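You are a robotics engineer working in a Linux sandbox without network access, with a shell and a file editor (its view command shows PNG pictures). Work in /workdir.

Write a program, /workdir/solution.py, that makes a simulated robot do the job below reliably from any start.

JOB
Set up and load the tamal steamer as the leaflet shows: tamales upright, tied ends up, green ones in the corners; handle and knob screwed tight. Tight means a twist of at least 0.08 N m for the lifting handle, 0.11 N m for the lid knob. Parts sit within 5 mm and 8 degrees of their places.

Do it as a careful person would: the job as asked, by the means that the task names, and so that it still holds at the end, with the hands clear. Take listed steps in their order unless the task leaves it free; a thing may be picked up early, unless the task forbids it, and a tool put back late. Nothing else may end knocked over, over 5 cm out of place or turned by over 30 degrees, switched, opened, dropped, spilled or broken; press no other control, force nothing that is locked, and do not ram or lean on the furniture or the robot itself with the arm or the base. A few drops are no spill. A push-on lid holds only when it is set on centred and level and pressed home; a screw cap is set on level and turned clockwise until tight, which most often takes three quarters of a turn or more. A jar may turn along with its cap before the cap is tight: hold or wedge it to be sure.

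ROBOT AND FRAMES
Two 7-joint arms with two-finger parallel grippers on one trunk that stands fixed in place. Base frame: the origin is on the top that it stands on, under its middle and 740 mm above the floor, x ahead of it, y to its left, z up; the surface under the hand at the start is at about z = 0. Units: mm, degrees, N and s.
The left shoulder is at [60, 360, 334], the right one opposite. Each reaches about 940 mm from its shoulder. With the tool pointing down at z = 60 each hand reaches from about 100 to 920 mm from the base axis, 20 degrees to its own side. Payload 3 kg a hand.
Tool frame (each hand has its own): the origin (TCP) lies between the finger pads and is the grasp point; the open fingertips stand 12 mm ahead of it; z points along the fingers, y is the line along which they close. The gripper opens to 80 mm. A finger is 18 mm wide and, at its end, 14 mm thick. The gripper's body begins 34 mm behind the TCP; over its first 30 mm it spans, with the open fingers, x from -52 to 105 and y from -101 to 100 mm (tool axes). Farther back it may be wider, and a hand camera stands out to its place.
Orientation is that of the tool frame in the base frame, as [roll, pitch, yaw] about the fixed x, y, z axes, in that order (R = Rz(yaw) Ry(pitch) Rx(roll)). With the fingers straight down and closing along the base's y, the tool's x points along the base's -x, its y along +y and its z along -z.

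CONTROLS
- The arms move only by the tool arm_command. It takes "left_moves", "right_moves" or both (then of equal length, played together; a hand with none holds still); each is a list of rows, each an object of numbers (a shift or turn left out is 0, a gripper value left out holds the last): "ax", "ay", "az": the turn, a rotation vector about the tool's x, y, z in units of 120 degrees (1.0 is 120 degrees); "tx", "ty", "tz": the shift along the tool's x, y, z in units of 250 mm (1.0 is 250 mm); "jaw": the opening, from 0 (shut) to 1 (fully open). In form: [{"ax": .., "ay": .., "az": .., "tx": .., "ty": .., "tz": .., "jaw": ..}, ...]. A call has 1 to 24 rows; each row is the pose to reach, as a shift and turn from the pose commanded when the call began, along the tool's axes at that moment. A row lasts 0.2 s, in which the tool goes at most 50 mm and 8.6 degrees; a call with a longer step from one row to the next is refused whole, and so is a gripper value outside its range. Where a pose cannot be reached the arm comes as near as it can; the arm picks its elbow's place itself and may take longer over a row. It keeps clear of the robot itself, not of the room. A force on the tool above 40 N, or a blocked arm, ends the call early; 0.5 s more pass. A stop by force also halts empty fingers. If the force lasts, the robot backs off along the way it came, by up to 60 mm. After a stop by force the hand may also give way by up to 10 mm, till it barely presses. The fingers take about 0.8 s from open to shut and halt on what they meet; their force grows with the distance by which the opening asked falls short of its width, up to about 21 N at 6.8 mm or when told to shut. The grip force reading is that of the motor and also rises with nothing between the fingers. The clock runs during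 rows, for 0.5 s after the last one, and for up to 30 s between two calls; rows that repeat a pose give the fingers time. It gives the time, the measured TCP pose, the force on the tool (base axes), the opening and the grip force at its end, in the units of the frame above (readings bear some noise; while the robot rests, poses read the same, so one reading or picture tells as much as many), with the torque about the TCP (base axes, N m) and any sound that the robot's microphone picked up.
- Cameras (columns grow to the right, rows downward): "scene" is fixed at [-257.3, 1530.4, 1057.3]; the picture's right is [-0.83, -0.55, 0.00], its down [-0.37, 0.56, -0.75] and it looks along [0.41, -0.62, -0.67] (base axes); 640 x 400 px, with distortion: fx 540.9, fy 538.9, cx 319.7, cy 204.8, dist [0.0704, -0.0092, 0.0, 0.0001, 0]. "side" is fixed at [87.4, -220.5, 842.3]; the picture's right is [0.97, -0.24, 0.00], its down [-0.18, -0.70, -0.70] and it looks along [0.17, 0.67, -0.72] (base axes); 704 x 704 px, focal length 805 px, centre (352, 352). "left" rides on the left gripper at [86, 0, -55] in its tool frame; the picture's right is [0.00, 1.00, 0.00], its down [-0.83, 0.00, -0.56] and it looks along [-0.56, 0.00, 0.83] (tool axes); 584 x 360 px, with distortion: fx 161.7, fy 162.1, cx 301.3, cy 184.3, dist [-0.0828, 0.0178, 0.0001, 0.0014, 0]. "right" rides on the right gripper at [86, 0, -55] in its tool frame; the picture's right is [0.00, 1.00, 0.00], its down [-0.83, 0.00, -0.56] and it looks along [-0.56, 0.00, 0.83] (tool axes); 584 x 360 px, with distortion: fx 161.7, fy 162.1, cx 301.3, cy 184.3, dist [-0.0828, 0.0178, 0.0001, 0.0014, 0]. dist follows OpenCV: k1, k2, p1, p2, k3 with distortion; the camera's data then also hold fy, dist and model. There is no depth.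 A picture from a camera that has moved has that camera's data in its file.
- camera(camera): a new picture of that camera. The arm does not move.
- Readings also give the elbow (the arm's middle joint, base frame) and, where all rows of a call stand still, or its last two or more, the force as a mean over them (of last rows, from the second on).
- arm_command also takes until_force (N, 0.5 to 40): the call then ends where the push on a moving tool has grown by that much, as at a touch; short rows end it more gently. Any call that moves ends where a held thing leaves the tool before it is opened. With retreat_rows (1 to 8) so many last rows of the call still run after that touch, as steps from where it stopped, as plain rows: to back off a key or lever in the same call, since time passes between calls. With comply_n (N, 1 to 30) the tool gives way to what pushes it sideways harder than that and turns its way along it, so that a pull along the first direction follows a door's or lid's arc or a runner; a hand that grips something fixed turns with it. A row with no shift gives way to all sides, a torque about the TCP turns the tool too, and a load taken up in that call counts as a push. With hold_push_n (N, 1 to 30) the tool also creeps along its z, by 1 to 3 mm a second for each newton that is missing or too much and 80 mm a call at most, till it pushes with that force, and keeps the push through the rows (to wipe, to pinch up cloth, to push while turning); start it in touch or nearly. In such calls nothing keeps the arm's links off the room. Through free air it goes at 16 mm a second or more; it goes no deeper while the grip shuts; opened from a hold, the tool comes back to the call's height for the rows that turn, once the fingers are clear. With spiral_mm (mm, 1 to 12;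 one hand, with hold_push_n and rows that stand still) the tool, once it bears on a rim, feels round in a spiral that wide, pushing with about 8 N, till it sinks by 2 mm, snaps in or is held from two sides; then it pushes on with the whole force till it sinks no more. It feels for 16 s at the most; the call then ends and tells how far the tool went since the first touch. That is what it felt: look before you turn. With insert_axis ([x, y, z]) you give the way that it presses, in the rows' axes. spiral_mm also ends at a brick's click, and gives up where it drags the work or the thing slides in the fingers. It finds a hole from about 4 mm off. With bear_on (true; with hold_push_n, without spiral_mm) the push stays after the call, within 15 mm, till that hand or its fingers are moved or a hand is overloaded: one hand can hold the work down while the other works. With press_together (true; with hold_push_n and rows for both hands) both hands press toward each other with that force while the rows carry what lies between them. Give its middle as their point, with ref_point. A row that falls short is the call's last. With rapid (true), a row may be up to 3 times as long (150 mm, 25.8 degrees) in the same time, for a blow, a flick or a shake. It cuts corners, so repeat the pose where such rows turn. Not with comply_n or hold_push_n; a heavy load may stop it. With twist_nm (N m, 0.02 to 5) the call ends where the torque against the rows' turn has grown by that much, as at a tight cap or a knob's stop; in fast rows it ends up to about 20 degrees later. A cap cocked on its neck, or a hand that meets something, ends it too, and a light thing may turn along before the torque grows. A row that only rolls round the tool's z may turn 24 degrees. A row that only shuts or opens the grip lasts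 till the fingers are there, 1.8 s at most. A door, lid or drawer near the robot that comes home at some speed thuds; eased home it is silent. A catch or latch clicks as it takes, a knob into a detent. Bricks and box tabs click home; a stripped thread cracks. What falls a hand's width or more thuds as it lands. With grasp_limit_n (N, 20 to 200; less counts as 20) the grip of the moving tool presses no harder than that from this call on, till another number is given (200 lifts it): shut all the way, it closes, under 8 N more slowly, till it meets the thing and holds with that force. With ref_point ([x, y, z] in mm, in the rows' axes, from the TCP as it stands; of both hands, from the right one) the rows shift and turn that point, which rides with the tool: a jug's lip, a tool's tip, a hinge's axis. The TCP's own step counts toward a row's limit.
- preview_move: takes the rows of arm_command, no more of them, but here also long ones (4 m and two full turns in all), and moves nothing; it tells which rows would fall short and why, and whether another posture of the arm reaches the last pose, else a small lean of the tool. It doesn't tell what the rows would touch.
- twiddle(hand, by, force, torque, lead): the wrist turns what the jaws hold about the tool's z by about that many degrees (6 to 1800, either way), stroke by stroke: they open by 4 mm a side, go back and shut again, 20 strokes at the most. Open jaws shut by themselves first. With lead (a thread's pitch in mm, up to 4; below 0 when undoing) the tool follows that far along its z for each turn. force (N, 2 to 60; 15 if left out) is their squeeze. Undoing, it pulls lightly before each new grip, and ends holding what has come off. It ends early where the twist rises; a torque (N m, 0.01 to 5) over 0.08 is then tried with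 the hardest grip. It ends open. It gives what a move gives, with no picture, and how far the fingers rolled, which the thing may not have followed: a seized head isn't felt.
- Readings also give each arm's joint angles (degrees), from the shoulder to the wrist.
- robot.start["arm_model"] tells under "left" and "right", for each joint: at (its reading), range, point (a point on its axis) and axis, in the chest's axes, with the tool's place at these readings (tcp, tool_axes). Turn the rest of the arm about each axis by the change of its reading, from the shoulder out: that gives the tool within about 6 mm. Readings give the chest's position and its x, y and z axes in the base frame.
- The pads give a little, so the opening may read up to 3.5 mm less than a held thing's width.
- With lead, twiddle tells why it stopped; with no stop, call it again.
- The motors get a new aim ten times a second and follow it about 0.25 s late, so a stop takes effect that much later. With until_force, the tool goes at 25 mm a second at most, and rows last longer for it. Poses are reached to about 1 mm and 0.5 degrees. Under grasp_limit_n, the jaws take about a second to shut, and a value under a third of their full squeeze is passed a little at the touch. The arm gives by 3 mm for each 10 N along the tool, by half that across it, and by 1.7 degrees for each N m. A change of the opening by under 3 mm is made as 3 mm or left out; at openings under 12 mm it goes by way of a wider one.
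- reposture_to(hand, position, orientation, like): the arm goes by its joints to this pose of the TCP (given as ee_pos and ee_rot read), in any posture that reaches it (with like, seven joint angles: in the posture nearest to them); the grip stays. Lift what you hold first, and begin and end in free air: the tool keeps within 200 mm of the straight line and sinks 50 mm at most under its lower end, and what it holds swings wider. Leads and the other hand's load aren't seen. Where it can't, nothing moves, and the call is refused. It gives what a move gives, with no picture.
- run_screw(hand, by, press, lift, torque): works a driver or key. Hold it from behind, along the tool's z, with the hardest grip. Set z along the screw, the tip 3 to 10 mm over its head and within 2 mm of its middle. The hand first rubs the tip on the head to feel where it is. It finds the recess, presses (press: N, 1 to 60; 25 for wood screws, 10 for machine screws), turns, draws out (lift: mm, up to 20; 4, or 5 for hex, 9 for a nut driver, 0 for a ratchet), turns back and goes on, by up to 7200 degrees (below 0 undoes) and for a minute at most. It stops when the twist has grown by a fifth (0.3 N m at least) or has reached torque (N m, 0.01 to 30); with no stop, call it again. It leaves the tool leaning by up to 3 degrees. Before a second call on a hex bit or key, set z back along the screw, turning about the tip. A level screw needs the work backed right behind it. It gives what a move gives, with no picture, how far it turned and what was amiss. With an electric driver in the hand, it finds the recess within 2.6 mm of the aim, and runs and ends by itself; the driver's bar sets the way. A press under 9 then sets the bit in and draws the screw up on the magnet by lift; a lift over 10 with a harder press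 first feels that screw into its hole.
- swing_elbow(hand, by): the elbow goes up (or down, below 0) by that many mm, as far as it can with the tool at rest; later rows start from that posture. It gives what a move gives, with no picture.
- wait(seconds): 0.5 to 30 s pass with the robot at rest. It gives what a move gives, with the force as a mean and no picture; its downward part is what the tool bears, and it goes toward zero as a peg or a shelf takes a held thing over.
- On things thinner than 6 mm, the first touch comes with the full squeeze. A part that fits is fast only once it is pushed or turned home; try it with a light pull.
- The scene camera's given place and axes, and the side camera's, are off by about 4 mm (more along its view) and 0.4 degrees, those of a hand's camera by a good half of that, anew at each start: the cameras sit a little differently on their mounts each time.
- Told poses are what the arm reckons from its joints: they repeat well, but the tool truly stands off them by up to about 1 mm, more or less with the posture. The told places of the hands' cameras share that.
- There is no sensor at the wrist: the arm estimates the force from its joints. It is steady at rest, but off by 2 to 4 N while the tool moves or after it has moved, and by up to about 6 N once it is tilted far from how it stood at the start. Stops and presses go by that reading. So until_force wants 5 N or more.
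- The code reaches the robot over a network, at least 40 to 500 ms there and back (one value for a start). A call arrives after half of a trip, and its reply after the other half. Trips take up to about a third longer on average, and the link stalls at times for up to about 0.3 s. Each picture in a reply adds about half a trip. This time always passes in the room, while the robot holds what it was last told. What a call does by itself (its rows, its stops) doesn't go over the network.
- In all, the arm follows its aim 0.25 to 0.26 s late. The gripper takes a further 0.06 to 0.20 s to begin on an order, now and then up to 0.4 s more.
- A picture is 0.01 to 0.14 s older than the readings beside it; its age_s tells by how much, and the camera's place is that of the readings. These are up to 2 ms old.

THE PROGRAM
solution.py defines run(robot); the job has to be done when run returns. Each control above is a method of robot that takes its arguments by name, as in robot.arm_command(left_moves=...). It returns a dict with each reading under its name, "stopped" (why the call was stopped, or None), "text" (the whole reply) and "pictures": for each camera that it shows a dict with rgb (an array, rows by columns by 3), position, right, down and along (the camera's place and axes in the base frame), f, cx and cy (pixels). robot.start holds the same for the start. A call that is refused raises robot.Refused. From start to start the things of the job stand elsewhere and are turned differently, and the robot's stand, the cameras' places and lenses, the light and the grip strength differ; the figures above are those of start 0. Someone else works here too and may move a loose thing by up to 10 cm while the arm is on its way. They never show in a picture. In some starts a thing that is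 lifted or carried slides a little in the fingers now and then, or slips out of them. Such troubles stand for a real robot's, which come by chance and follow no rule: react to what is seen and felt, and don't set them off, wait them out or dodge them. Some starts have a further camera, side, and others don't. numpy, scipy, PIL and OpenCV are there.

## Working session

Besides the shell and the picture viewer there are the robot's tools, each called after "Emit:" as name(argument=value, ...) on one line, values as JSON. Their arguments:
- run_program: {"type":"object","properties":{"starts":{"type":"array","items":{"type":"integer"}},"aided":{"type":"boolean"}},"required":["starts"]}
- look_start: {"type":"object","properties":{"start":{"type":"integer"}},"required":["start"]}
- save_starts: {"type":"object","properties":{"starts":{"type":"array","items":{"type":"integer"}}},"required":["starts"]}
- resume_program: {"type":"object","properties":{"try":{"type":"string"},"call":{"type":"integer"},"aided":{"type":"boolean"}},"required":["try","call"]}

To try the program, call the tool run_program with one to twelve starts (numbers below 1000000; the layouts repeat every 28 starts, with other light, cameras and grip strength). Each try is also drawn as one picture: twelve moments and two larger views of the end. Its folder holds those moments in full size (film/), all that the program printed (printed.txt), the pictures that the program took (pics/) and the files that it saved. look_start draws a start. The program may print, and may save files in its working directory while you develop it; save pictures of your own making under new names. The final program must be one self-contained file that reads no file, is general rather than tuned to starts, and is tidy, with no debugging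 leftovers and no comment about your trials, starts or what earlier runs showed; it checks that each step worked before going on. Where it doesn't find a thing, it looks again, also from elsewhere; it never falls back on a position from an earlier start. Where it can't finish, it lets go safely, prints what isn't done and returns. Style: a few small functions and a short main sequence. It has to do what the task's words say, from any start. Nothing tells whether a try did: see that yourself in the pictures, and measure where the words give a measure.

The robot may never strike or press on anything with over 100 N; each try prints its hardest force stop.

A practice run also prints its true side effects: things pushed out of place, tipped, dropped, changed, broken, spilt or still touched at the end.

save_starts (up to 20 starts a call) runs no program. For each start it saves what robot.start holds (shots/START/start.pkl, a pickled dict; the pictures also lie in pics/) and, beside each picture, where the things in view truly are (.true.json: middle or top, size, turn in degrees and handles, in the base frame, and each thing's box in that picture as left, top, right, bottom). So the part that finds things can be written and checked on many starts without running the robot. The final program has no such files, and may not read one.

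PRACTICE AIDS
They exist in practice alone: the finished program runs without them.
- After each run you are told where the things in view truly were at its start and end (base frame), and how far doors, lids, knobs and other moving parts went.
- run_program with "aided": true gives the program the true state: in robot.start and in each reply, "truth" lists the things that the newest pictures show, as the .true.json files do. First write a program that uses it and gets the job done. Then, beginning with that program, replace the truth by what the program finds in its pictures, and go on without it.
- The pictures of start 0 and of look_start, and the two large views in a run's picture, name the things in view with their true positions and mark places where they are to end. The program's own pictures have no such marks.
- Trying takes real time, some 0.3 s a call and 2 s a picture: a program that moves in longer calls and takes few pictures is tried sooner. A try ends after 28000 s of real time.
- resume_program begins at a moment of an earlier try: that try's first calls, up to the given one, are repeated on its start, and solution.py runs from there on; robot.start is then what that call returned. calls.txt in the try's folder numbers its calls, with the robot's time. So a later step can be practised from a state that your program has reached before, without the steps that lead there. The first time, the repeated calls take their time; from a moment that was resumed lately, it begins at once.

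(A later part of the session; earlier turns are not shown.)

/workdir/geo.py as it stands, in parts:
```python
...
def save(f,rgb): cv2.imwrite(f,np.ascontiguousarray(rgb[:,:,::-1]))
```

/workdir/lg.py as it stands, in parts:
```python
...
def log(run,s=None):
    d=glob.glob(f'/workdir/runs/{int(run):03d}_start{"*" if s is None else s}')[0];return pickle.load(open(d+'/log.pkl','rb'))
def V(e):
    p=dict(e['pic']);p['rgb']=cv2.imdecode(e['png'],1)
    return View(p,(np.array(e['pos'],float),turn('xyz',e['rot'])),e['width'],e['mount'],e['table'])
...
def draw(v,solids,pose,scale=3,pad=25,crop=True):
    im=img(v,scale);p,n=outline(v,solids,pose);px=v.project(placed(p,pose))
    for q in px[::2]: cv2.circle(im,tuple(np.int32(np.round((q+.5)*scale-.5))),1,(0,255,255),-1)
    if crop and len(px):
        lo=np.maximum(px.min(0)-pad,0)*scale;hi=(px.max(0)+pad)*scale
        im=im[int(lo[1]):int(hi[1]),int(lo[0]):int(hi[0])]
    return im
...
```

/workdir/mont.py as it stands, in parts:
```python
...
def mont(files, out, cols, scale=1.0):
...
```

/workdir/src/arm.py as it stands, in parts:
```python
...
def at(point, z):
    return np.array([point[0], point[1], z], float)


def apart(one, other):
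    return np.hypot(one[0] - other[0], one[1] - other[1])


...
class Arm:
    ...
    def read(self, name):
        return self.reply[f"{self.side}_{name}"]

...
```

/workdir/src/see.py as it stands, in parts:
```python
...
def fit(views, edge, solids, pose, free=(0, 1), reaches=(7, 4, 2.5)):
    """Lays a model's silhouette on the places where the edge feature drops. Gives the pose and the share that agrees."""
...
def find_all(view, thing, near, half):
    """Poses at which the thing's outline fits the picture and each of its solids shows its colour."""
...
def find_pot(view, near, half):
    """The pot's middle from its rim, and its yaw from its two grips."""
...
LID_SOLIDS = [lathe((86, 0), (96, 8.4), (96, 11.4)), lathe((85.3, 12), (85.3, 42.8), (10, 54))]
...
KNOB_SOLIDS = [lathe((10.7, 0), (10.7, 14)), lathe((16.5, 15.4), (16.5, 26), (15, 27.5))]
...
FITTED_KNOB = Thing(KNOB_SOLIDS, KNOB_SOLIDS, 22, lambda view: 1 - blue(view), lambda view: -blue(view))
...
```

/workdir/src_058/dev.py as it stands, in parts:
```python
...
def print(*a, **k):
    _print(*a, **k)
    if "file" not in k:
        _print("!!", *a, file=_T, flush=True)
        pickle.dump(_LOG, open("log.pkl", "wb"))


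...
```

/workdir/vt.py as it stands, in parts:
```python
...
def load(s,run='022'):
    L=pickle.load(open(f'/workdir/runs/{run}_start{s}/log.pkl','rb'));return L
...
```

```bash
cd /workdir; sed -n 380,720p src/job.py; cat src/dev.py; cat build.py; cat ed.py; cat sm.sh ev.sh tw.sh
```

```text
    arm.travel(centre, yaw, jaw=40)
    for _ in range(8):
        stroke(arm, centre, yaw, 23.3, False)
        rack = rack_pose(arm.look(), site.rack, 12)
        note("rack", rack)
        if rack is not None:
            site.rack, turned = rack, abs(wrap(rack[3] - site.rack[3], 0, 180))
            if turned > 25:
                site.home.add("handle")
                return


def centre_rack(arm, site):
    if apart(site.rack, site.pot) > 1.5:
        take(arm, at(site.rack, 112), 23.3, wrap(np.degrees(np.arctan2(*(site.pot - site.rack)[1::-1])) + 90, bearing(site.pot), 180))
        arm.move(at(site.pot, 113), step=2)
        arm.release()


def rack_centred(view, site):
    return handle_started(view, site) and apart(site.rack, site.pot) < 2.5


def take_divider(arm, site, silver, side):
    """Takes it by its top edge, from the stand or from where it fell. Gives how far from its middle it is held."""
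    site.dividers.pop((silver, side), None)
    slot = divider_slot(site, silver, side)
    edge = find_top_edge(arm.look_down(at(slot, 218), slot[3]), slot, silver)
    note("plate", edge)
    if edge is None:
        hand_over(arm, site, silver)
        arm.taken_at = (at(slot, 66) + 36 * heading(slot[3]), slot[3], 0)
        return 36
    gap = {station: apart(edge[:3] + station * heading(edge[3]), site.pot) for station in (36, 58, -58)}
    station = 36 if gap[36] > 140 else max(gap, key=gap.get)
    take(arm, at(edge, 66) + station * heading(edge[3]), 2.6, edge[3], room=10)
    return station


def place_divider(arm, site, silver, side):
    station, place = take_divider(arm, site, silver, side), divider_place(site, silver, side)
    seat(arm, at(place, 84.5) + abs(station) * heading(place[3]), place[3] - 180 * (station < 0), 88, 12, AROUND, step=4)
    arm.release(7)
    site.dividers[silver, side] = upright(place)


def upright(edge):
    return np.r_[edge - [0, 0, 27, 0], 0, 90]


def divider_slot(site, silver, side):
    return np.r_[placed(np.array([0, 17 * side - 68 * silver, 60.0]), site.stand), site.stand[3]]


def divider_place(site, silver, side):
    yaw = site.pot[3] + 90 * silver
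    return np.r_[at(site.pot, 78.4) + side * 23.5 * heading(yaw + 90), yaw]


def divider_seated(view, site, silver, side):
    """Both ends of its top edge show as a bright or red line against the pot's wall, where they belong."""
    feature, shares = view.g if silver else view.r - view.g, []
    for end in [(-70, -50), (50, 70)]:
        strip = view.values(feature, placed(box(end, (-6, 6), (0, 0), 1.01).reshape(13, -1, 3), divider_place(site, silver, side)))
        shares.append(np.mean(strip[4:9].max(0) - np.maximum(strip[0], strip[-1]) > 0.04))
    note("ridge", np.array(shares))
    return min(shares) > 0.6


# Tamales

def tuft(pose):
    """The grasp point at the tied end, high enough for the fingertips to clear what the tamal lies on."""
    point = placed(np.array([41.0, 0, 0]), pose)
    return at(point, max(point[2] + 2, 17 + BOARD * (point[2] > 22)))


def way_to_grip(heights, pose):
    """The tool's yaw and lean for a tamal's tuft: an upright one as it was put down, a lying one best from beyond."""
    ways = [(flip + angle, 30) for angle in (0, 90, 45, -45) for flip in (0, 180)] if stands(pose) else WAYS
    ways = [(wrap(pose[3] + angle, bearing(pose) - 45), lean) for angle, lean in ways]
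    return next((way for way in ways if has_room(heights, tuft(pose), way, 38)), None)


def way_to_nudge(site, pose, others):
    """How one fingertip swings an end of a lying tamal toward the free board: the tool's start and stop, yaw and lean."""
    options, before, after = [], relief(site, [(TAMAL_ROOM, pose), *others]), relief(site, others)
    for end in (1, -1):
        side = np.sign((pose[:3] + 42 * end * heading(pose[3]) - site.row[:3]) @ heading(pose[3] + 90))
        swung = pose[3] - 38 * end * side
        result = np.r_[pose[:3] + 20 * end * (heading(swung) - heading(pose[3])), swung, 0, 0]
        yaws = bearing(pose) - 45 + np.arange(-140, 141, 4)
        for fold, gap, lean, yaw, finger in product((320, 304), (45, 35, 29), (30, 38, 45, 15, 0), yaws, (47, -47)):
            start, stop = (placed(np.array([along * end, across * side, 12]), pose[:4]) - finger * heading(yaw + 90)
                           for along, across in [(42, gap), (28, -18)])
            if has_room(before, start, (yaw, lean), 80, fold) and has_room(after, stop, (yaw, lean), 80, fold):
                options.append((way_to_grip(after, result) is None, -end, start, stop, yaw, lean))
                break
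    if not options:
        raise Trouble("the hand has no room at the tamal")
    return min(options)[2:]


def nudge(arm, start, stop, yaw, lean):
    arm.travel(start + 40 * UP, yaw, lean, jaw=80, above=150)
    arm.lower(start)
    arm.move(stop, step=5, until_force=10)
    arm.move(arm.goal + 0.1 * (start - stop))
    arm.rise(150)


def pinch(arm, pose, yaw, lean, colour):
    """Takes a tamal by its tuft. A banana leaf bears only about half of the grip's force, so its width is felt out."""
    arm.travel(tuft(pose) + 25 * UP, yaw, lean, jaw=38, above=140)
    arm.reach_round(tuft(pose), slack=8)
    squeeze, width = max(2.15, 72 / arm.strength), 20 if colour is green else 16
    for _ in range(3):
        opening, width = width - squeeze, arm.jaws(width - squeeze, limit=20)
        note("pinch", opening, width, arm.read("grip_force"))
        if opening + 0.6 < width < 25 and arm.read("grip_force") > 6:
            return arm.hold()
        arm.jaws(28)
    raise Trouble("the grip missed")


def stand_up(arm, site, pose, colour):
    """Stands the tamal in the fingers on the bare spot. After an awkward grip it is only laid where the first one lay."""
    arm.move(at(arm.goal, 118), step=15)
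    if arm.lean < 25 or abs(wrap(arm.yaw - pose[3])) > 90:
        arm.move(at(site.lane, 118), wrap(arm.yaw - pose[3] + site.lane[3], -100))
        arm.lower(at(tuft(site.lane), 33), step=8)
    else:
        arm.move(at(site.spot, 118), -90)
        arm.move(lean=-30)
        arm.move(lean=max(plumb_lean(arm.look(), colour), -56))
        note("plumb", arm.lean)
        arm.move(at(site.spot, 100))
        arm.lower(at(site.spot, 88), step=2, force=6)
    arm.release(20)
    arm.rise(140)


def loose_tamales(view, near, half, colour, site):
    return [pose for pose in find_tamales(view, near, half, colour) if apart(pose, site.pot) > 110] or None


def choose_spot(site, row):
    """A bare spot beyond the end of the row of tamales, where the hand keeps clear of the leaflet."""
    site.row, site.lane = np.median(row, 0), min(row, key=lambda pose: pose[1])
    site.spot = np.array([max(site.row[0] + 115, 525), site.lane[1] - 75, 0])
    if site.leaflet is not None:
        site.spot[1] = min(site.spot[1], site.leaflet[1] - 165)


def survey(arm, site, pose, colour):
    """A tamal's exact pose from two pictures, and the other tamales around it."""
    def hover(pose):
        x, y = pose[:2]
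        return (np.array([np.clip(x + 40, 300, max(500, x + 20)), y, 140]), 0, 30) if x < 545 else (np.array([min(x, 640), y - 40, 140]), -90, 30)

    def nearest(view, near, half):
        return min(loose_tamales(view, near, half, colour, site) or [], key=partial(apart, near), default=None)

    pose, first = close_in(arm, nearest, pose, hover, above=140), arm.view
    arm.move(arm.goal - 70 * heading(arm.yaw + 90))
    pose = refine_tamal([first, arm.look()], pose)
    note("survey", pose)
    others = [other for kind in (green, corn) for other in find_tamales(first, pose, 120, kind)]
    return pose, [(TAMAL_ROOM, other) for other in others if apart(other, pose) > 25]


def next_tamal(arm, site, colour):
    """The loose tamal nearest to the spot; one that was gone for in vain waits till later, unless it is in the way."""
    found = seek(arm, partial(loose_tamales, colour=colour, site=site), BOARD, 1)
    if site.spot is None:
        choose_spot(site, found)
    pose = min(found, key=lambda pose: (sum(apart(pose, other) < 40 for other in site.tried) // 2 * (apart(pose, site.spot) > 80),
                                        apart(pose, site.spot)))
    site.tried.append(pose)
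    return pose


def take_upright_tamal(arm, site, colour):
    """Ends with a tamal of that colour hanging in the fingers; a lying one is first stood up."""
    pose = None
    for _ in range(8):
        if pose is None:
            pose = next_tamal(arm, site, colour)
        pose, others = survey(arm, site, pose, colour)
        way = way_to_grip(relief(site, others), pose)
        note("way", way, len(others))
        if way is None:
            nudge(arm, *way_to_nudge(site, pose, others))
            continue
        pinch(arm, pose, *way, colour)
        if stands(pose):
            return
        stand_up(arm, site, pose, colour)
        pose = arm.goal - [40, 0, 0]
    raise Trouble("no tamal could be stood up")


def load_tamal(arm, site, colour, cell, axis):
    take_upright_tamal(arm, site, colour)
    place = placed(np.array([*cell, RACK_SEAT + 91.5]), site.pot)
    yaw = wrap(site.pot[3] + axis, bearing(place), 180)
    arm.move(at(arm.goal, 150), step=15)
    arm.move(at(site.pot, 150) + (at(arm.goal, 0) - at(site.pot, 0)) * min(1, 190 / apart(arm.goal, site.pot)))
    arm.travel(at(place, 228), yaw, 30, above=228)
    seat(arm, place, yaw, 112, 20, AROUND[:9], 30, step=5)
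    arm.release(10)


def tamal_loaded(view, site, colour, cell, axis):
    top = placed(circle(6, RACK_SEAT + 96) + [*cell, 0], site.pot)
    note("tuft", view.values(colour(view), top).mean())
    return view.values(colour(view), top).mean() > 0.5


# Lid and knob

def feel_lid(arm, lid):
    """The lid's place, with its height as the shut fingertips feel it on the stud."""
    arm.travel(at(lid, LID_SEAT + 105))
    arm.jaws(0)
    arm.lower(at(lid, LID_SEAT + 72), step=3, force=6)
    note("felt", arm.goal[2] - 80.3)
    return at(lid, arm.goal[2] - 80.3)


def take_lid(arm, lid):
    lid = close_in(arm, find_lid, lid, lambda pose: (pose[:3] + 125 * UP, 0), 60)
    take(arm, (feel_lid(arm, lid) if lid[2] > 0 else lid[:3]) + 71.5 * UP, 5.2, 0)


def place_lid(arm, site):
    """The fit is close, so pot and lid are measured from like poses. A lid that catches tips in the fingers: the table levels it."""
    if site.lid is not None:
        take_lid(arm, site.lid)
        arm.taken_at, site.lid = site.lid_rest, None
        recover(arm)
    lid = find_upright(arm, site, find_lid, STRAY_LID, 0)
    site.pot = close_in(arm, find_pot, site.pot, lambda pose: (at(pose, 215), 0))
    take_lid(arm, lid)
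    site.lid_rest = arm.taken_at
    seat(arm, at(site.pot, 160) + (site.tries > 1) * heading(90 * site.tries), 0, 30, 4, step=2)
    arm.release(16)
    site.lid = at(site.pot, LID_SEAT)
    if abs(feel_lid(arm, site.lid)[2] - LID_SEAT) < 2.7:
        site.home.add("lid")


def lid_seated(view, site):
    site.lid = find_lid(view, at(site.pot, LID_SEAT), 30)
    note("lid", site.lid)
    return site.lid is not None and "lid" in site.home


def take_knob(arm, site, knob):
    """Takes it from above where there is room for that, and else with the wrist tipped away from the arm."""
    heights, ways = relief(site), [(bearing(knob) + angle, lean) for lean in (0, 25) for angle in (20, -10, 50, -40, 80, -70, -100)]
    way = next((way for way in ways if has_room(heights, at(knob, 24), way, 70)), ways[7])
    knob = close_in(arm, find_knob, knob, lambda pose: (at(pose, 80), *way), 70)
    take(arm, at(knob, 24), 32.5, *way)


def start_knob(arm, site):
    take_knob(arm, site, find_upright(arm, site, find_knob, STRAY_KNOB, 2))
    if arm.lean > 10:
        seat(arm, at(site.bare, 24), bearing(site.bare) + 20, 25, 12, lean=arm.lean)
        arm.release(16)
        take_knob(arm, site, at(site.bare, 0))
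    thread_on(arm, at(site.lid, 182), 32.5)


def knob_started(view, site):
    site.knob = next(iter(find_all(view, FITTED_KNOB, at(site.lid, LID_SEAT + 59), 20)), None)
    note("knob", site.knob)
    return site.knob is not None and apart(site.knob, site.lid) < 5


def tighten_knob(arm, site):
    centre, yaw = at(site.knob, 173.5), bearing(site.knob) + 90
    arm.travel(centre, yaw, jaw=50)
    if any(stroke(arm, centre, yaw, 32.5, True) > 0.16 for _ in range(8)):
        site.home.add("knob")


# The sequence

def step(name, act, check, **details):
    return name, partial(act, **details), partial(check, **details)


STEPS = [step("finding the pot", calibrate, lambda view, site: True),
         step("the rack", place_rack, rack_seated),
         step("the lifting handle", start_handle, handle_started),
         step("tightening the handle", tighten_handle, lambda view, site: handle_started(view, site) and "handle" in site.home),
         step("centring the rack", centre_rack, rack_centred),
         *[step(f"a {name} divider", place_divider, divider_seated, silver=name == "silver", side=side)
           for name in ("silver", "red") for side in (-1, 1)],
         *[step("a green tamal", load_tamal, tamal_loaded, colour=green, cell=(x, y), axis=0) for y in (45.5, -45.5) for x in (-45.5, 45.5)],
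         *[step("a corn tamal", load_tamal, tamal_loaded, colour=corn, cell=48 * heading(axis)[:2], axis=axis) for axis in (180, 90, -90, 0)],
         step("the lid", place_lid, lid_seated),
         step("the knob", start_knob, knob_started),
         step("tightening the knob", tighten_knob, lambda view, site: knob_started(view, site) and "knob" in site.home)]


def attempt(arm, site, name, act, check):
    """Does a step and looks whether it worked, up to six times."""
    for site.tries in range(6):
        try:
            try:
                act(arm, site)
            except Exception as trouble:
                print(f"Trouble with {name}: {trouble}.")
                note(traceback.format_exc()[-110:] * (not isinstance(trouble, Trouble)))
                recover(arm)
            if site.dividers is not None and check(inspect(arm, site), site):
                return True
        except Exception as trouble:
            print(f"Trouble after {name}: {trouble}.")
    return False


def run(robot):
    arm = Arm(robot, "left")
    site = SimpleNamespace(helper=Arm(robot, "right"), pot=None, leaflet=None, socket=None, stand=None, spot=None, lid=None,
                           dividers=None, tried=[], home=set())
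    park(site.helper)
    for number, details in enumerate(STEPS):
        if not attempt(arm, site, *details):
            print("Not done:", ", ".join(name for name, *_ in STEPS[number:]))
            return
    print("The steamer is set up and loaded.")


# ---- development hook ----
import pickle, traceback
_LOG = []
_T = open("trace.txt", "w")
_ARM = []


def note(*items):
    def f(x):
        if isinstance(x, (np.ndarray, float, np.floating)):
            return str(np.round(x, 2).tolist())
        return str(x)[:110]
    print("   #", *map(f, items), file=_T, flush=True)


_look, _send, _attempt, _run = Arm.look, Arm.send, attempt, run


def _dev_look(self):
    r = self.robot.camera(camera=self.side)
    c = r["pictures"][self.side]
    ok, jpg = cv2.imencode(".png", np.asarray(c["rgb"]))
    _LOG.append(dict(tag=traceback.extract_stack()[-2].name, step=_ARM[-1] if _ARM else "", pic={k: v for k, v in c.items() if k != "rgb"}, png=jpg, truth=r.get("truth"),
                     pos=self.read("ee_pos"), rot=self.read("ee_rot"), width=self.read("gripper_width"), mount=self.mount, table=self.table))
    print("   look", len(_LOG) - 1, file=_T, flush=True)
    self.view = View(c, self.measured(), self.read("gripper_width"), self.mount, self.table)
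    return self.view


def _dev_send(self, rows, **options):
    try:
        return _send(self, rows, **options)
    finally:
        r = self.reply
        extra = [l[:110] for l in r["text"].split("\n") if l.strip() and not l.startswith(("left", "right", "chest", "clock", "stops so far"))]
        names = "<".join([f.name for f in traceback.extract_stack()[-2:-7:-1] if f.name not in ("move", "attempt", "run", "rise")][:2])
        j = lambda v: ",".join(map(str, v))
        print(f"{r['clock']:.0f} {self.side[0]} {names} n{len(rows)}", j(self.read("ee_pos")), f"y{wrap(self.read('ee_rot')[2]+180):.0f} l{-self.read('ee_rot')[1]:.0f}", "F", j(self.read("force")), "T", self.read("torque")[2],
              "w", self.read("gripper_width"), self.read("grip_force"), "q", j([round(q) for q in self.read("joint angles")]), *extra, file=_T, flush=True)


def attempt(arm, site, name, act, check):
    _ARM.append(name)
    print("==", name, {k: getattr(v, "__name__", v) for k, v in act.keywords.items()}, file=_T, flush=True)
    return _attempt(arm, site, name, act, check)


_print = print


def print(*a, **k):
    _print(*a, **k)
    if "file" not in k:
        _print("!!", *a, file=_T, flush=True)
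        pickle.dump(_LOG, open("log.pkl", "wb"))


def run(robot):
    try:
        _run(robot)
    finally:
        pickle.dump(_LOG, open("log.pkl", "wb"))


Arm.look, Arm.send = _dev_look, _dev_send
import sys,re
parts=[open(f'/workdir/src/{n}.py').read().strip('\n') for n in ('arm','see','job')]
text='\n\n\n'.join(parts)+'\n'
if sys.argv[1:2]==['final']:
    text=''.join(l for l in text.splitlines(True) if not l.strip().startswith('note('))
else:
    text+=open('/workdir/src/dev.py').read()+'\n'+'\n'.join(sys.argv[1:])+'\n'
open('/workdir/solution.py','w').write(text)
compile(text,'solution.py','exec');print(len(text.splitlines()),'lines')
def sub(path, pairs):
    s=open(path).read()
    for a,b in pairs:
        assert s.count(a)==1,(a,s.count(a))
        s=s.replace(a,b)
    open(path,'w').write(s)
def between(path,a,b,new):
    s=open(path).read();i=s.index(a);j=s.index(b,i)
    open(path,'w').write(s[:i]+new+s[j:])
A,S,J='src/arm.py','src/see.py','src/job.py'
#!/bin/bash
# sm.sh RUN : troubles with context
for d in /workdir/runs/$(printf %03d $1)_start*; do echo "--- $(basename $d)"; grep -B${2:-1} '^!! [TN][ro]' $d/trace.txt | grep -v "^--" | sed 's/the commanded pose.*//; s/(left hand)//; s/the force on the tool changed by as much as was asked/touch/' | cut -c1-190; grep "passed its limit" $d/trace.txt | cut -c1-110; done
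#!/bin/bash
# ev.sh RUN : recovery events
for d in /workdir/runs/$(printf %03d $1)_start${2:-*}; do echo "--- $(basename $d)"; grep -E '^!! [TNF]|# (stray|pick|lay)|leant|passed its limit' $d/trace.txt | sed 's/\.[0-9]*\([],]\)/\1/g' | cut -c1-${W:-130}; done
#!/bin/bash
# tw.sh RUN_START 'awk condition on step counter n / line' : very compact trace
f=$(ls -d /workdir/runs/$(printf %03d ${1%_*})_start${1#*_})/trace.txt
awk -v a=$2 -v b=$3 '/^[0-9]/{t=$1} t>=a && t<=b' $f | grep -v -E "twist_felt|^   # $" | sed 's/the commanded pose.*//; s/(left hand)//; s/the force on the tool changed by as much as was asked/touch/; s/stopped in row/@/; s/ T [-0-9.]*//; s/<[a-z_]*//; s/\([0-9]\)\.[0-9]*\([],]\)/\1\2/g' | if [ -z "$Q" ]; then sed 's/ q [-0-9,]*//' | grep -v " travel "; else cat; fi | cut -c1-${W:-130}
```

```bash
cd /workdir; cat exp/base.py; echo ------; cat exp/e25.py; echo ------; cat g9.py; python3 g9.py 2>&1 | tail -70
```

```text
def new_site(robot):
    site = SimpleNamespace(helper=Arm(robot, "right"), pot=None, leaflet=None, socket=None, stand=None, spot=None, lid=None, dividers=None, tried=[], home=set())
    park(site.helper); return site
def drop_once(rng, rise=0.4, hi=0.9):
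    plain, f, early = Arm.send, rng.uniform(0, hi), rng.uniform() < rise
    def send(self, rows, **o):
        if self.taken_at and len(rows) > 2 and (early or self.goal[2] > 200):
            Arm.send = plain
            k = len(rows) - 2 if early else int(f * len(rows))
            rows[k]["jaw"] = min(1, (self.read("gripper_width") + 12) / 80)
            plain(self, rows[:k + 2], **o); self.adopt(); self.taken_at = None; self.let_go = self.goal
            raise Trouble("let go on purpose")
        return plain(self, rows, **o)
    Arm.send = send
def seed(robot):
    return np.random.default_rng(int(abs(robot.start["pictures"]["scene"]["position"][0]) * 100))
------
def _run(robot):
    arm = Arm(robot, "left"); site = new_site(robot); rng = seed(robot)
    for k in (0, 1): attempt(arm, site, *STEPS[k])
    lid = seek(arm, find_lid, 0, 0); out = []
    for n in range(10):
      try:
        T = {}
        pot = close_in(arm, find_pot, site.pot, lambda pose: (at(pose, 215), 0)); T["pot"] = pot; T["k215"] = len(_LOG) - 1
        arm.move(at(pot, 172)); arm.look(); T["k172"] = len(_LOG) - 1
        lid = close_in(arm, find_lid, lid, lambda pose: (at(pose, 125), 0), 60); T["lid"] = lid; T["klid"] = len(_LOG) - 1
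        take(arm, at(lid, 71.5), 5.2, 0); T["grasp"] = arm.measured()
        arm.rise(210); arm.look(); T["khand"] = len(_LOG) - 1
        aim = at(pot, 160) + rng.uniform(0.6, 2.0) * heading(rng.uniform(0, 360)); T["aim"] = aim
        arm.travel(aim + 30 * UP)
        arm.move(aim + 12.5 * UP, step=4); T["above"] = arm.measured()
        arm.lower(aim, step=2, force=6); T["after"] = arm.measured(); T["ok"] = arm.goal[2] < 164
        out.append(T); pickle.dump(out, open("trials.pkl", "wb"))
        arm.move(aim + 30 * UP, step=4)
        recover(arm)
      except Trouble as t:
        print(t); recover(arm)
        try: lid = seek(arm, find_lid, 0, 0)
        except Trouble: break
    print([int(T["ok"]) for T in out])
------
from lg import *
for s in (117,123,113,119):
    L=log(69,s);TT=pickle.load(open(f'runs/069_start{s}/trials.pkl','rb'));print(s,'ok | aim-pot | pot172-215 | grasp off | tilt g, a | inhand(tool) | pred pose | pred inhand')
    for T in TT:
        pot=T['pot'][:3];p172=find_pot(V(L[T['k172']]),T['pot'],30)[:3]
        gp,gr=T['grasp'];ap,ar=T['above']
        off=gr.T@(at(T['lid'],0)-gp);off0=off.copy();off[1]=0
        v=V(L[T['khand']]);hp,hr=v.tool
        g=np.r_[hp+hr@off,0]
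        f,ag=fit([v],dim,LID_SOLIDS,g,(0,1),(5,3,2))
        ih=hr.T@(f[:3]-hp)
        e1=(ap+ar@off-pot)[:2];e2=(ap+ar@ih-p172)[:2]
        r=lambda x:' '.join(f'{y:5.1f}' for y in x)
        print(int(T['ok']),'|',r((T['aim']-pot)[:2]),'|',r((p172-pot)[:2]),'|',r(off0[:2]),'|',r(gr[:2,2]*71),r(ar[:2,2]*71),'|',r(ih[:2]),round(ag,2),'|',r(e1),'|',r(e2))
117 ok | aim-pot | pot172-215 | grasp off | tilt g, a | inhand(tool) | pred pose | pred inhand
0 |   1.7   0.3 |   0.2   0.2 |   1.2  -0.7 |   0.1  -0.0  -0.0  -0.0 |   1.3   1.4 0.94 |   0.1   0.4 |  -0.2   1.6
0 |  -0.3   1.5 |   0.1   0.5 |   0.2  -0.2 |   0.0  -0.1  -0.0   0.2 |   0.6   1.7 0.93 |  -0.9   1.7 |  -1.4   2.9
0 |   1.0   0.2 |   0.1   0.2 |  -0.4   0.2 |  -0.0  -0.1   0.1   0.2 |  -1.3   2.2 0.9 |   1.3   0.3 |   2.2   2.2
1 |  -1.2   0.1 |   0.1   0.3 |  -0.4   0.0 |  -0.0   0.0  -0.1  -0.1 |  -0.3   1.4 0.93 |  -1.0  -0.2 |  -1.2   0.9
0 |   0.9   1.6 |   0.1   0.2 |   0.4   0.2 |  -0.0  -0.2   0.1   0.1 |   0.4   1.9 0.94 |   0.8   1.3 |   0.6   3.0
0 |  -1.4   1.3 |  -0.0   0.3 |   0.2  -0.0 |  -0.0  -0.1   0.0   0.4 |   0.6   1.6 0.95 |  -1.8   1.4 |  -2.1   2.7
1 |   0.4  -0.9 |   0.1   0.2 |  -0.3   0.3 |  -0.1  -0.1  -0.1  -0.1 |   0.2   1.5 0.96 |   0.4  -1.0 |  -0.2   0.3
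1 |   1.1   0.2 |   0.1   0.1 |   0.6  -0.4 |   0.1   0.1   0.1   0.1 |   1.2   1.4 0.95 |   0.3   0.7 |  -0.4   2.0
1 |   0.9   0.1 |   0.4   0.3 |   0.4   0.0 |  -0.1   0.0   0.2  -0.2 |   0.9   1.4 0.92 |   1.4  -0.3 |   0.6   0.7
1 |  -0.3  -1.0 |   0.1   0.5 |   0.7   0.4 |  -0.0  -0.1   0.1   0.1 |   1.1   1.9 0.93 |  -0.4  -1.1 |  -0.9   0.3
123 ok | aim-pot | pot172-215 | grasp off | tilt g, a | inhand(tool) | pred pose | pred inhand
1 |  -0.9   0.6 |  -0.2   0.0 |  -0.2   0.3 |   0.0   0.1  -0.0   0.1 |   0.1  -0.4 0.94 |  -0.2   0.5 |  -0.2   0.1
1 |  -1.1  -0.3 |  -0.1   0.0 |   0.3   1.0 |   0.1  -0.2   0.1   0.1 |   0.4  -0.6 0.95 |  -0.8  -0.3 |  -0.8  -0.9
1 |  -0.6  -0.3 |  -0.0   0.2 |   0.0  -0.5 |   0.0   0.4   0.1  -0.4 |   0.4  -0.6 0.95 |  -0.5  -0.6 |  -0.8  -1.4
1 |  -0.5   0.6 |   0.1  -0.1 |   0.3  -0.4 |   0.0  -0.1   0.1   0.0 |   0.7  -0.4 0.95 |  -0.8   0.6 |  -1.2   0.3
0 |   0.3  -1.4 |  -0.0   0.1 |  -0.3  -0.2 |  -0.2   0.2  -0.1   0.0 |  -0.1  -0.9 0.94 |   0.6  -1.6 |   0.4  -2.6
0 |   0.6   0.9 |  -0.2   0.1 |  -0.1  -0.2 |   0.2  -0.1  -0.1   0.1 |   0.2  -0.5 0.95 |   0.4   1.3 |   0.4   0.7
1 |  -0.8   0.9 |  -0.1   0.1 |   0.2   0.3 |  -0.1   0.1   0.1   0.0 |   0.1  -0.4 0.97 |  -0.7   0.5 |  -0.5  -0.0
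1 |  -1.3   0.4 |  -0.1   0.1 |   1.0   0.5 |  -0.1  -0.2  -0.1  -0.2 |   1.1  -0.4 0.97 |  -2.5   0.4 |  -2.4  -0.1
0 |   0.9   1.4 |   0.0  -0.1 |  -0.4   0.3 |  -0.0  -0.1  -0.0   0.0 |  -0.5  -0.1 0.96 |   1.3   1.8 |   1.3   1.8
113 ok | aim-pot | pot172-215 | grasp off | tilt g, a | inhand(tool) | pred pose | pred inhand
0 |   1.9  -0.5 |   0.2   0.4 |   0.1   0.1 |  -0.4   0.2   0.0   0.4 |   0.2   0.9 0.97 |   1.6  -0.2 |   1.3   0.3
0 |  -0.1   1.0 |  -0.0   0.3 |   0.6   0.3 |   0.1   0.0   0.1  -0.1 |   1.1   1.3 0.96 |  -0.5   1.3 |  -1.0   2.4
1 |   0.9   0.0 |   0.0  -0.0 |   0.0   0.2 |  -0.0   0.0  -0.2  -0.1 |   0.5   1.1 0.97 |   0.1   0.6 |  -0.4   1.7
1 |  -1.1  -0.5 |  -0.1   0.5 |   0.5   0.5 |   0.1  -0.2  -0.2   0.1 |   0.6   1.2 0.96 |  -1.3  -0.8 |  -1.3  -0.1
1 |  -1.5  -0.1 |   0.4  -0.1 |  -0.5  -0.0 |   0.1  -0.0  -0.0  -0.1 |   0.1   1.2 0.97 |  -0.7   0.2 |  -1.7   1.4
1 |  -0.8  -0.6 |   0.3   0.2 |   0.2  -0.2 |  -0.0   0.0  -0.0   0.0 |   0.9   0.8 0.97 |  -1.4   0.0 |  -2.4   0.6
1 |   1.2  -1.5 |   0.4   0.4 |  -0.1   0.4 |  -0.1  -0.1   0.1   0.2 |  -0.0   1.1 0.96 |   1.4  -1.0 |   0.9  -0.2
0 |  -1.4  -1.1 |   0.2   0.5 |   0.1   0.2 |   0.2   0.0   0.0  -0.2 |   0.4   1.3 0.97 |  -1.9  -1.4 |  -2.4  -0.6
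0 |   0.6   1.4 |   0.6   0.3 |  -0.1   0.2 |   0.0  -0.0   0.0  -0.1 |   0.5   1.1 0.97 |   0.6   1.6 |  -0.6   2.4
1 |  -0.4  -0.8 |   0.3   0.2 |  -0.0  -0.4 |   0.1   0.1   0.0  -0.1 |   0.3   1.2 0.95 |  -0.5  -1.1 |  -1.1  -0.1
119 ok | aim-pot | pot172-215 | grasp off | tilt g, a | inhand(tool) | pred pose | pred inhand
0 |  -0.9  -0.3 |   0.7   0.5 |   0.2   0.3 |   0.1  -0.1  -0.1  -0.1 |   0.3   1.4 0.84 |  -1.3  -0.1 |  -2.1   0.8
1 |  -0.5   0.6 |   0.6  -0.0 |  -0.1  -0.1 |   0.1   0.0   0.1  -0.0 |  -0.2   1.4 0.88 |  -0.1   0.6 |  -0.4   2.0
0 |  -1.8  -0.7 |   0.7   0.5 |   1.0  -0.1 |   0.0   0.0  -0.1   0.1 |   1.7   1.3 0.87 |  -2.7  -0.6 |  -4.0   0.2
0 |  -1.2   1.5 |   1.2   0.5 |   0.3   0.9 |   0.0  -0.2   0.1  -0.0 |   0.6   1.5 0.88 |  -1.1   1.5 |  -2.5   2.5
0 |  -1.1  -0.1 |   1.4   0.1 |   0.1   0.5 |  -0.1   0.1  -0.1  -0.1 |   0.3   1.2 0.86 |  -1.4  -0.1 |  -3.0   1.0
0 |  -0.3   1.1 |   0.5  -0.1 |   0.7   0.3 |   0.0  -0.1   0.0  -0.1 |   1.0   1.6 0.86 |  -1.2   0.8 |  -1.9   2.4
1 |   1.5  -1.2 |   0.5   0.9 |   0.1   0.2 |   0.0   0.0   0.2  -0.1 |   0.6   1.3 0.86 |   2.0  -1.2 |   1.0  -0.8
0 |   0.6   1.4 |   0.6   0.2 |  -0.4  -0.9 |  -0.2   0.2  -0.2   0.2 |   0.2   1.1 0.86 |   0.4   1.6 |  -0.8   2.5
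0 |  -0.4  -0.9 |   0.9  -0.3 |   0.5   0.0 |  -0.0  -0.1   0.1   0.1 |   1.0   1.2 0.84 |  -1.6  -0.9 |  -2.9   0.6
0 |  -0.6   0.2 |   0.9   0.8 |   0.2   0.1 |   0.1  -0.1  -0.2   0.1 |   0.7   1.5 0.87 |  -0.5   0.0 |  -1.9   0.7
```

```bash
cd /workdir; cat exp/e17.py; echo -----; cat exp/e16.py; echo -----; cat exp/e20.py; cat lg.py; awk '/^== the lid/{f=1} f' runs/068_start117/trace.txt | grep -v twist_felt | grep -E "^(==|!!|   #)" | head -70 | cut -c1-150
```

```text
def _run(robot):
    arm = Arm(robot, "left"); site = new_site(robot); rng = seed(robot)
    for k in (0, 1, 2, 3, 4, 5, 6, 7, 8, -3, -2, -1):
        if k in (2, -3, -2): drop_once(rng, 0.35, {2: 0.5, -3: 0.8, -2: 0.5}[k])
        if not attempt(arm, site, *STEPS[k]): print("FAILED", k); break
-----
def new_site(robot):
    site = SimpleNamespace(helper=Arm(robot, "right"), pot=None, leaflet=None, socket=None, stand=None, spot=None, lid=None, dividers={}, tight=set())
    park(site.helper); return site
def drop_once(rng, low=200, hi=0.9):
    plain, f = Arm.send, rng.uniform(0, hi)
    def send(self, rows, **o):
        if self.taken_at and self.goal[2] > low:
            Arm.send = plain
            rows[int(f * len(rows))]["jaw"] = min(1, (self.read("gripper_width") + 12) / 80)
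            plain(self, rows, **o); self.adopt(); self.taken_at = None; self.let_go = self.goal
            raise Trouble("let go on purpose")
        return plain(self, rows, **o)
    Arm.send = send
def _run(robot):
    arm = Arm(robot, "left"); site = new_site(robot)
    rng = np.random.default_rng(int(abs(robot.start["pictures"]["scene"]["position"][0]) * 100))
    for d in STEPS[:3]:
        attempt(arm, site, *d)
    drops = [(0, 2), (1, 2), (2, 3), (1, 3)][rng.integers(4)]
    for k, d in enumerate(STEPS[5:9]):
        if k in drops: drop_once(rng)
        if not attempt(arm, site, *d): print("FAILED", k); break
        if k == drops[1]: break
-----
def drop_at(rng, phase):
    plain = Arm.send; count = [0]
    def send(self, rows, **o):
        if self.taken_at and len(rows) > 3 and self.side == "left":
            count[0] += 1
            if count[0] > phase:
                Arm.send = plain
                k = int(rng.uniform(0.1, 0.8) * len(rows))
                rows[k]["jaw"] = min(1, (self.read("gripper_width") + 10) / 80)
                plain(self, rows[:k + 3], **o); self.adopt(); self.taken_at = None; self.let_go = self.goal
                raise Trouble(f"let go on purpose {phase}")
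        return plain(self, rows, **o)
    Arm.send = send
    return plain
def _run(robot):
    arm = Arm(robot, "left"); site = new_site(robot); rng = seed(robot)
    drops = list(rng.choice(range(9, 17), 3, replace=False))
    for k, d in enumerate(STEPS):
        plain = drop_at(rng, int(rng.choice([1, 2, 4, 5, 5, 6, 6, 7]))) if k in drops else Arm.send
        if not attempt(arm, site, *d): print("FAILED", k); break
        Arm.send = plain
import pickle,glob,numpy as np,cv2,sys
exec(open('/workdir/src/arm.py').read());exec(open('/workdir/src/see.py').read())
note=print
exec(open('/workdir/src/job.py').read())
from mont import mont
np.set_printoptions(suppress=True,precision=2,linewidth=200)
def log(run,s=None):
    d=glob.glob(f'/workdir/runs/{int(run):03d}_start{"*" if s is None else s}')[0];return pickle.load(open(d+'/log.pkl','rb'))
def V(e):
    p=dict(e['pic']);p['rgb']=cv2.imdecode(e['png'],1)
    return View(p,(np.array(e['pos'],float),turn('xyz',e['rot'])),e['width'],e['mount'],e['table'])
def img(v,scale=1.5): return cv2.resize(np.ascontiguousarray(v.picture['rgb'][:,:,::-1]),None,fx=scale,fy=scale,interpolation=cv2.INTER_CUBIC)
def tr(e,n): return sorted([t for t in e['truth'] if n in t['name']],key=lambda t:t['centre'][1])
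def rect(v,c,half,pitch):
    ch=[v.plan(np.float32(np.asarray(v.picture['rgb'])[:,:,k]),np.array(c,float),half,pitch)[0] for k in (2,1,0)]
    return np.uint8(np.clip(np.dstack(ch),0,255))
def draw(v,solids,pose,scale=3,pad=25,crop=True):
    im=img(v,scale);p,n=outline(v,solids,pose);px=v.project(placed(p,pose))
    for q in px[::2]: cv2.circle(im,tuple(np.int32(np.round((q+.5)*scale-.5))),1,(0,255,255),-1)
    if crop and len(px):
        lo=np.maximum(px.min(0)-pad,0)*scale;hi=(px.max(0)+pad)*scale
        im=im[int(lo[1]):int(hi[1]),int(lo[0]):int(hi[0])]
    return im
if __name__=='__main__':
    run,s=sys.argv[1].split('_');L=log(run,s);ks=[int(k) for k in sys.argv[2:]]
    mont([img(V(L[k]),1.5 if len(ks)<3 else 1) for k in ks],'v/a.png',1 if len(ks)<3 else 2)
== the lid {}
   # close [340.41, 566.53, 0.0, 2.1]
   # close [465.35, 970.09, 0.0, 0.0]
!! Trouble with the lid: it does not go into its place.
   # 
   # pot [340.22, 566.96, 0.0, 2.19]
   # lid None
   # stray [465.44, 970.7, 1.25, -3.48, 0.51, -0.32] 2.05 8
   # close [340.68, 566.74, 0.0, 2.09]
   # close [465.21, 970.82, 0.0, 0.0]
!! Trouble with the lid: it does not go into its place.
   # 
   # pot [340.5, 566.95, 0.0, 2.21]
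   # lid None
   # stray [465.28, 971.84, 0.63, -9.77, -0.24, -0.2] 2.08 8
   # close [340.49, 566.8, 0.0, 2.09]
   # close [465.28, 971.41, 0.0, 0.0]
!! Trouble with the lid: it does not go into its place.
   # 
   # pot [340.48, 566.9, 0.0, 2.2]
   # lid None
   # close [340.58, 566.68, 0.0, 2.12]
   # close [466.32, 971.63, 0.0, 0.0]
   # felt 90.1
   # pot None
   # lid [341.28, 566.49, 90.0, 0.0]
== the knob {}
   # close [111.72, 663.7, 0.0, 0.0]
   # stroke None 0.0 [340.4, 566.7, 173.5] -98.6
   # pot None
   # knob [340.73, 569.0, 149.0, 0.0]
== tightening the knob {}
   # stroke None 0.0 [341.0, 567.6, 173.2] -98.4
   # stroke None 0.0 [340.5, 568.3, 172.3] -98.4
   # stroke None 0.0 [340.5, 569.5, 172.1] -98.3
   # stroke stopped in row 14 (left hand): the torque grew by the amount asked; the commanded pose is now the measured one 0.62 [341.3, 570.0, 169.9] 
   # pot None
   # knob [341.76, 572.24, 149.0, 0.0]
   # stroke stopped in row 3 (left hand): the torque grew by the amount asked; the commanded pose is now the measured one 0.44 [340.9, 572.1, 170.8] 6
   # pot None
   # knob [341.55, 571.74, 149.0, 0.0]
   # stroke stopped in row 3 (left hand): the torque grew by the amount asked; the commanded pose is now the measured one 0.45 [341.5, 571.9, 172.0] 6
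   # pot None
   # knob [342.16, 572.19, 149.0, 0.0]
   # stroke stopped in row 3 (left hand): the torque grew by the amount asked; the commanded pose is now the measured one 0.58 [342.1, 572.3, 170.9] 6
   # pot None
   # knob [342.25, 573.31, 149.0, 0.0]
   # stroke stopped in row 3 (left hand): the torque grew by the amount asked; the commanded pose is now the measured one 0.5 [342.3, 573.2, 170.3] 65
   # pot None
   # knob [342.83, 574.93, 149.0, 0.0]
   # stroke stopped in row 3 (left hand): the torque grew by the amount asked; the commanded pose is now the measured one 0.56 [342.8, 574.9, 171.3] 6
   # pot None
   # knob [342.8, 575.06, 149.0, 0.0]
!! Not done: tightening the knob
```

```bash
cd /workdir; cat > k1.py <<'EOF'
from lg import *
import re
ims=[]
for run,ss in ((68,range(112,123)),(59,range(100,112))):
  for s in ss:
    try: L=log(run,s)
    except Exception as e: continue
    t=open(f'runs/{run:03d}_start{s}/trace.txt').read()
    m=re.findall(r'# lid \[([-0-9., ]*)\]',t)
    if not m: continue
    lid=np.array(eval(m[-1]));out=[]
    for e in L:
        if e['step'] in('the knob','tightening the knob','the lid') and e['tag']=='look_down' and abs(e['rot'][2]+90)<3 and apart(V(e).place,lid)<40:
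            v=V(e)
            f,ag=fit([v],dim,LID_SOLIDS,lid)
            k=next(iter(find_all(v,FITTED_KNOB,at(lid,149),20)),None)
            if e['step']!='the lid' or ag>0.7 and e is [x for x in L if x['step']=='the lid'][-1]:
                out.append((np.round(f[:2]-lid[:2],1).tolist(),round(ag,2),None if k is None else np.round(k[:2]-f[:2],1).tolist()))
                if s==117 and len(ims)<2 and k is not None: ims+= [draw(v,KNOB_SOLIDS,k,8),draw(v,LID_SOLIDS,f,3)]
    print(s,*out[:5])
mont(ims,'v/a.png',2)
EOF
python3 k1.py
```

```text
112 ([-0.2, -0.0], np.float64(0.86), None) ([0.1, -1.0], np.float64(0.91), [0.2, -0.1]) ([0.8, -0.2], np.float64(0.88), [0.4, 0.3])
113 ([-0.4, 0.5], np.float64(0.88), None) ([-0.7, 0.3], np.float64(0.83), [0.9, 0.1]) ([0.7, 1.7], np.float64(0.82), [0.9, 0.4])
114 ([-0.1, 0.4], np.float64(0.89), None) ([0.1, -0.1], np.float64(0.9), [0.2, -0.5]) ([0.4, 1.8], np.float64(0.9), [0.4, -0.2])
115 ([-0.0, 0.1], np.float64(0.89), None) ([0.6, -0.8], np.float64(0.91), [-0.0, 0.3]) ([1.2, 0.6], np.float64(0.91), [-0.0, 0.6])
116 ([0.0, -0.1], np.float64(0.94), None) ([-0.1, -1.3], np.float64(0.93), [0.4, 0.4]) ([1.1, -2.9], np.float64(0.93), [0.5, 0.7])
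117 ([-0.3, 0.7], np.float64(0.85), None) ([-0.6, 2.5], np.float64(0.85), [0.0, -0.0]) ([0.4, 5.6], np.float64(0.91), [0.1, 0.2]) ([0.3, 5.4], np.float64(0.97), [-0.1, -0.2]) ([0.7, 6.0], np.float64(0.99), [0.1, -0.3])
118 ([0.2, 0.0], np.float64(0.95), None) ([0.6, -0.7], np.float64(0.94), [0.7, 0.2]) ([2.7, -0.9], np.float64(0.95), [0.5, 0.6])
119 ([0.0, 0.0], np.float64(0.94), None) ([-0.7, 0.9], np.float64(0.95), [0.5, -0.4]) ([1.2, 3.2], np.float64(0.93), [0.2, -0.4])
120 ([-0.0, 0.3], np.float64(0.91), None) ([-0.4, 1.2], np.float64(0.98), [-0.1, -0.0]) ([-0.1, 2.2], np.float64(0.98), [-0.1, 0.3])
121 ([-0.3, 0.3], np.float64(0.88), None) ([-1.0, -0.5], np.float64(0.92), [0.4, -0.1]) ([0.4, -0.0], np.float64(0.88), [0.4, 0.1])
122 ([-0.6, -0.0], np.float64(0.92), None) ([-0.4, 0.4], np.float64(0.88), [0.8, 0.0]) ([0.3, 1.4], np.float64(0.88), [1.0, 0.4])
100 ([-2.6, -2.5], np.float64(0.92), None) ([-2.9, -2.1], np.float64(0.99), [4.0, 1.8]) ([0.1, -2.4], np.float64(1.0), [2.4, 2.6])
101 ([0.0, 0.1], np.float64(0.83), None) ([1.0, -0.9], np.float64(0.84), [0.3, 0.0]) ([2.4, -1.0], np.float64(0.84), [0.3, 0.3])
102 ([-0.0, -0.1], np.float64(0.93), None) ([0.2, -0.1], np.float64(0.92), None) ([0.1, -0.2], np.float64(0.81), [0.3, -0.4]) ([0.9, -0.9], np.float64(0.9), [0.4, -0.3])
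103 ([-0.3, -0.3], np.float64(0.86), None) ([-0.2, 1.1], np.float64(0.93), [1.2, 0.2]) ([2.1, 2.2], np.float64(0.93), [0.8, 0.3])
104 ([0.2, 0.1], np.float64(0.89), None) ([0.1, 0.2], np.float64(0.9), None) ([0.4, -0.8], np.float64(0.94), [-0.3, 0.2]) ([0.5, -1.2], np.float64(0.86), [-0.3, 0.3])
105 ([-0.4, -0.2], np.float64(0.96), None) ([-0.7, -1.5], np.float64(0.96), [0.8, 0.1]) ([0.7, -3.2], np.float64(0.96), [0.8, 0.4])
107 ([-0.0, 0.7], np.float64(0.92), None) ([0.0, 1.1], np.float64(0.91), [0.3, -0.0]) ([0.4, 1.9], np.float64(0.92), [0.3, 0.1])
109 ([-0.5, 0.2], np.float64(0.99), None) ([-0.2, -0.2], np.float64(0.99), [0.9, -0.6]) ([1.7, 0.6], np.float64(0.99), [0.9, -0.2])
110 ([0.1, 0.1], np.float64(0.89), None) ([0.1, 1.4], np.float64(0.9), [0.1, -0.3]) ([0.3, 3.4], np.float64(0.97), [0.0, -0.1])
111 ([-0.0, 0.4], np.float64(0.93), None) ([0.1, -0.7], np.float64(0.93), [-0.1, -0.5]) ([0.9, -1.3], np.float64(0.94), [-0.0, -0.3])
```

View /workdir/v/a.png

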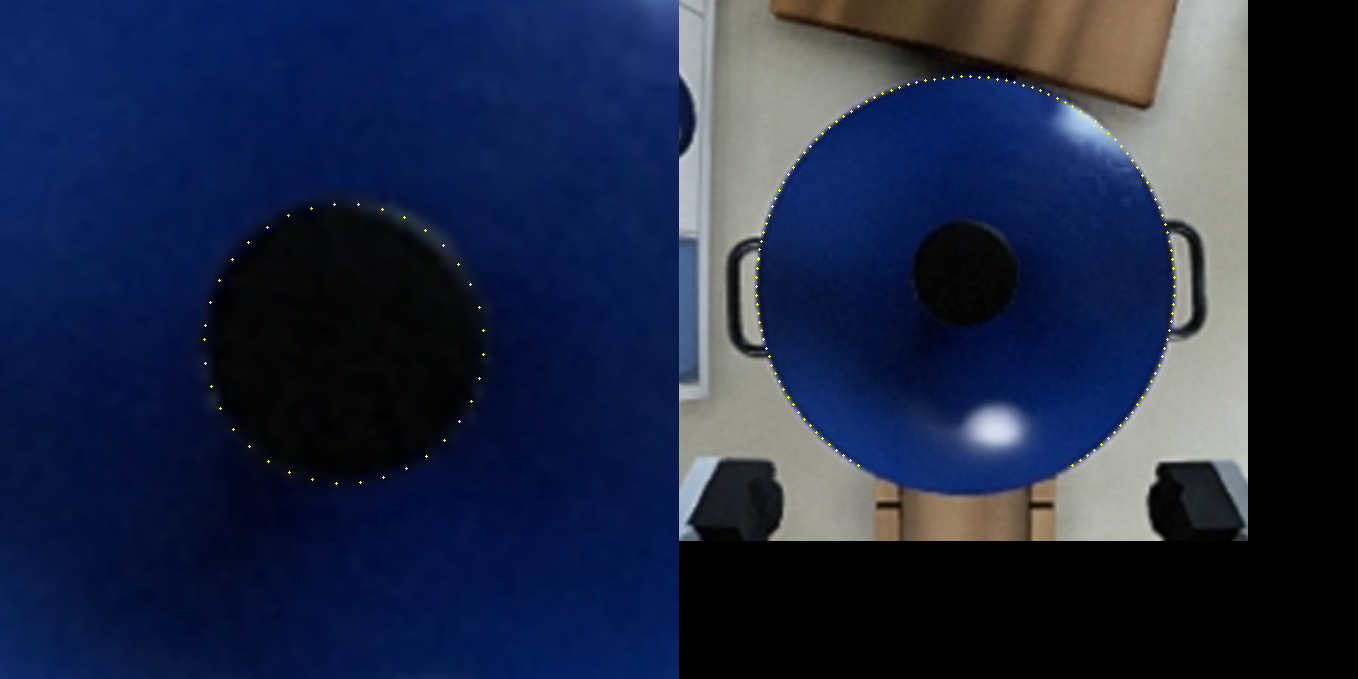

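```bash
cd /workdir; cat > g10.py <<'EOF'
from lg import *
from scipy.optimize import minimize
R=[]
for s in (117,123,113,119):
    L=log(69,s);TT=pickle.load(open(f'runs/069_start{s}/trials.pkl','rb'))
    for T in TT:
        pot=T['pot'][:3];p172=find_pot(V(L[T['k172']]),T['pot'],30)[:3]
        ap,ar=T['above'];v=V(L[T['khand']]);hp,hr=v.tool
        f,ag=fit([v],dim,LID_SOLIDS,np.r_[hp+71.5*hr[:,2],0],(0,1),(5,3,2))
        ih=hr.T@(f[:3]-hp)
        R.append([T['ok'],*(ap+71.5*ar[:,2]-p172)[:2],*(ar@np.r_[ih[:2],0])[:2],*(p172-pot)[:2],*(ap+71.5*ar[:,2]-T['aim'])[:2]])
R=np.array(R,float);np.save('lidtr.npy',R)
print('wobble',R[:,7:9].mean(0),R[:,7:9].std(0))
def nll(p,mask):
    cx,cy,kx,ky,m,rad,s=np.where(mask,p,P0)
    e=R[:,1:3]+R[:,3:5]*[kx,ky]+m*R[:,5:7]-[cx,cy]
    z=(rad-np.hypot(*e.T))/abs(s);pr=np.clip(1/(1+np.exp(-z)),.01,.99)
    return -(R[:,0]*np.log(pr)+(1-R[:,0])*np.log(1-pr)).sum()
for P0,mask in [([0,0,1,1,0,1.6,.25],[1,1,0,0,0,1,0]),([0,0,1,.6,0,1.6,.25],[1,1,0,0,0,1,0]),([0,0,1,.6,0,1.6,.25],[1,1,1,1,0,1,0]),([0,0,1,.6,0,1.6,.25],[1,1,1,1,1,1,0]),([0,0,.7,.7,0,1.6,.25],[1,1,0,0,1,1,0])]:
    b=minimize(nll,P0,args=(mask,),method='Nelder-Mead',options=dict(maxiter=5000));print(np.where(mask,b.x,P0),round(b.fun,1))
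EOF
python3 g10.py
```

```text
wobble [0.02 0.04] [0.39 0.29]
[-0.5  -0.15  1.    1.    0.    1.88  0.25] 16.4
[-0.46 -0.43  1.    0.6   0.    1.78  0.25] 15.4
[-0.24 -0.36  0.41  0.52  0.    1.69  0.25] 14.4
[-0.54 -0.4   0.46  0.57 -0.86  1.77  0.25] 13.4
[-0.66 -0.34  0.7   0.7  -1.    1.82  0.25] 13.6
```

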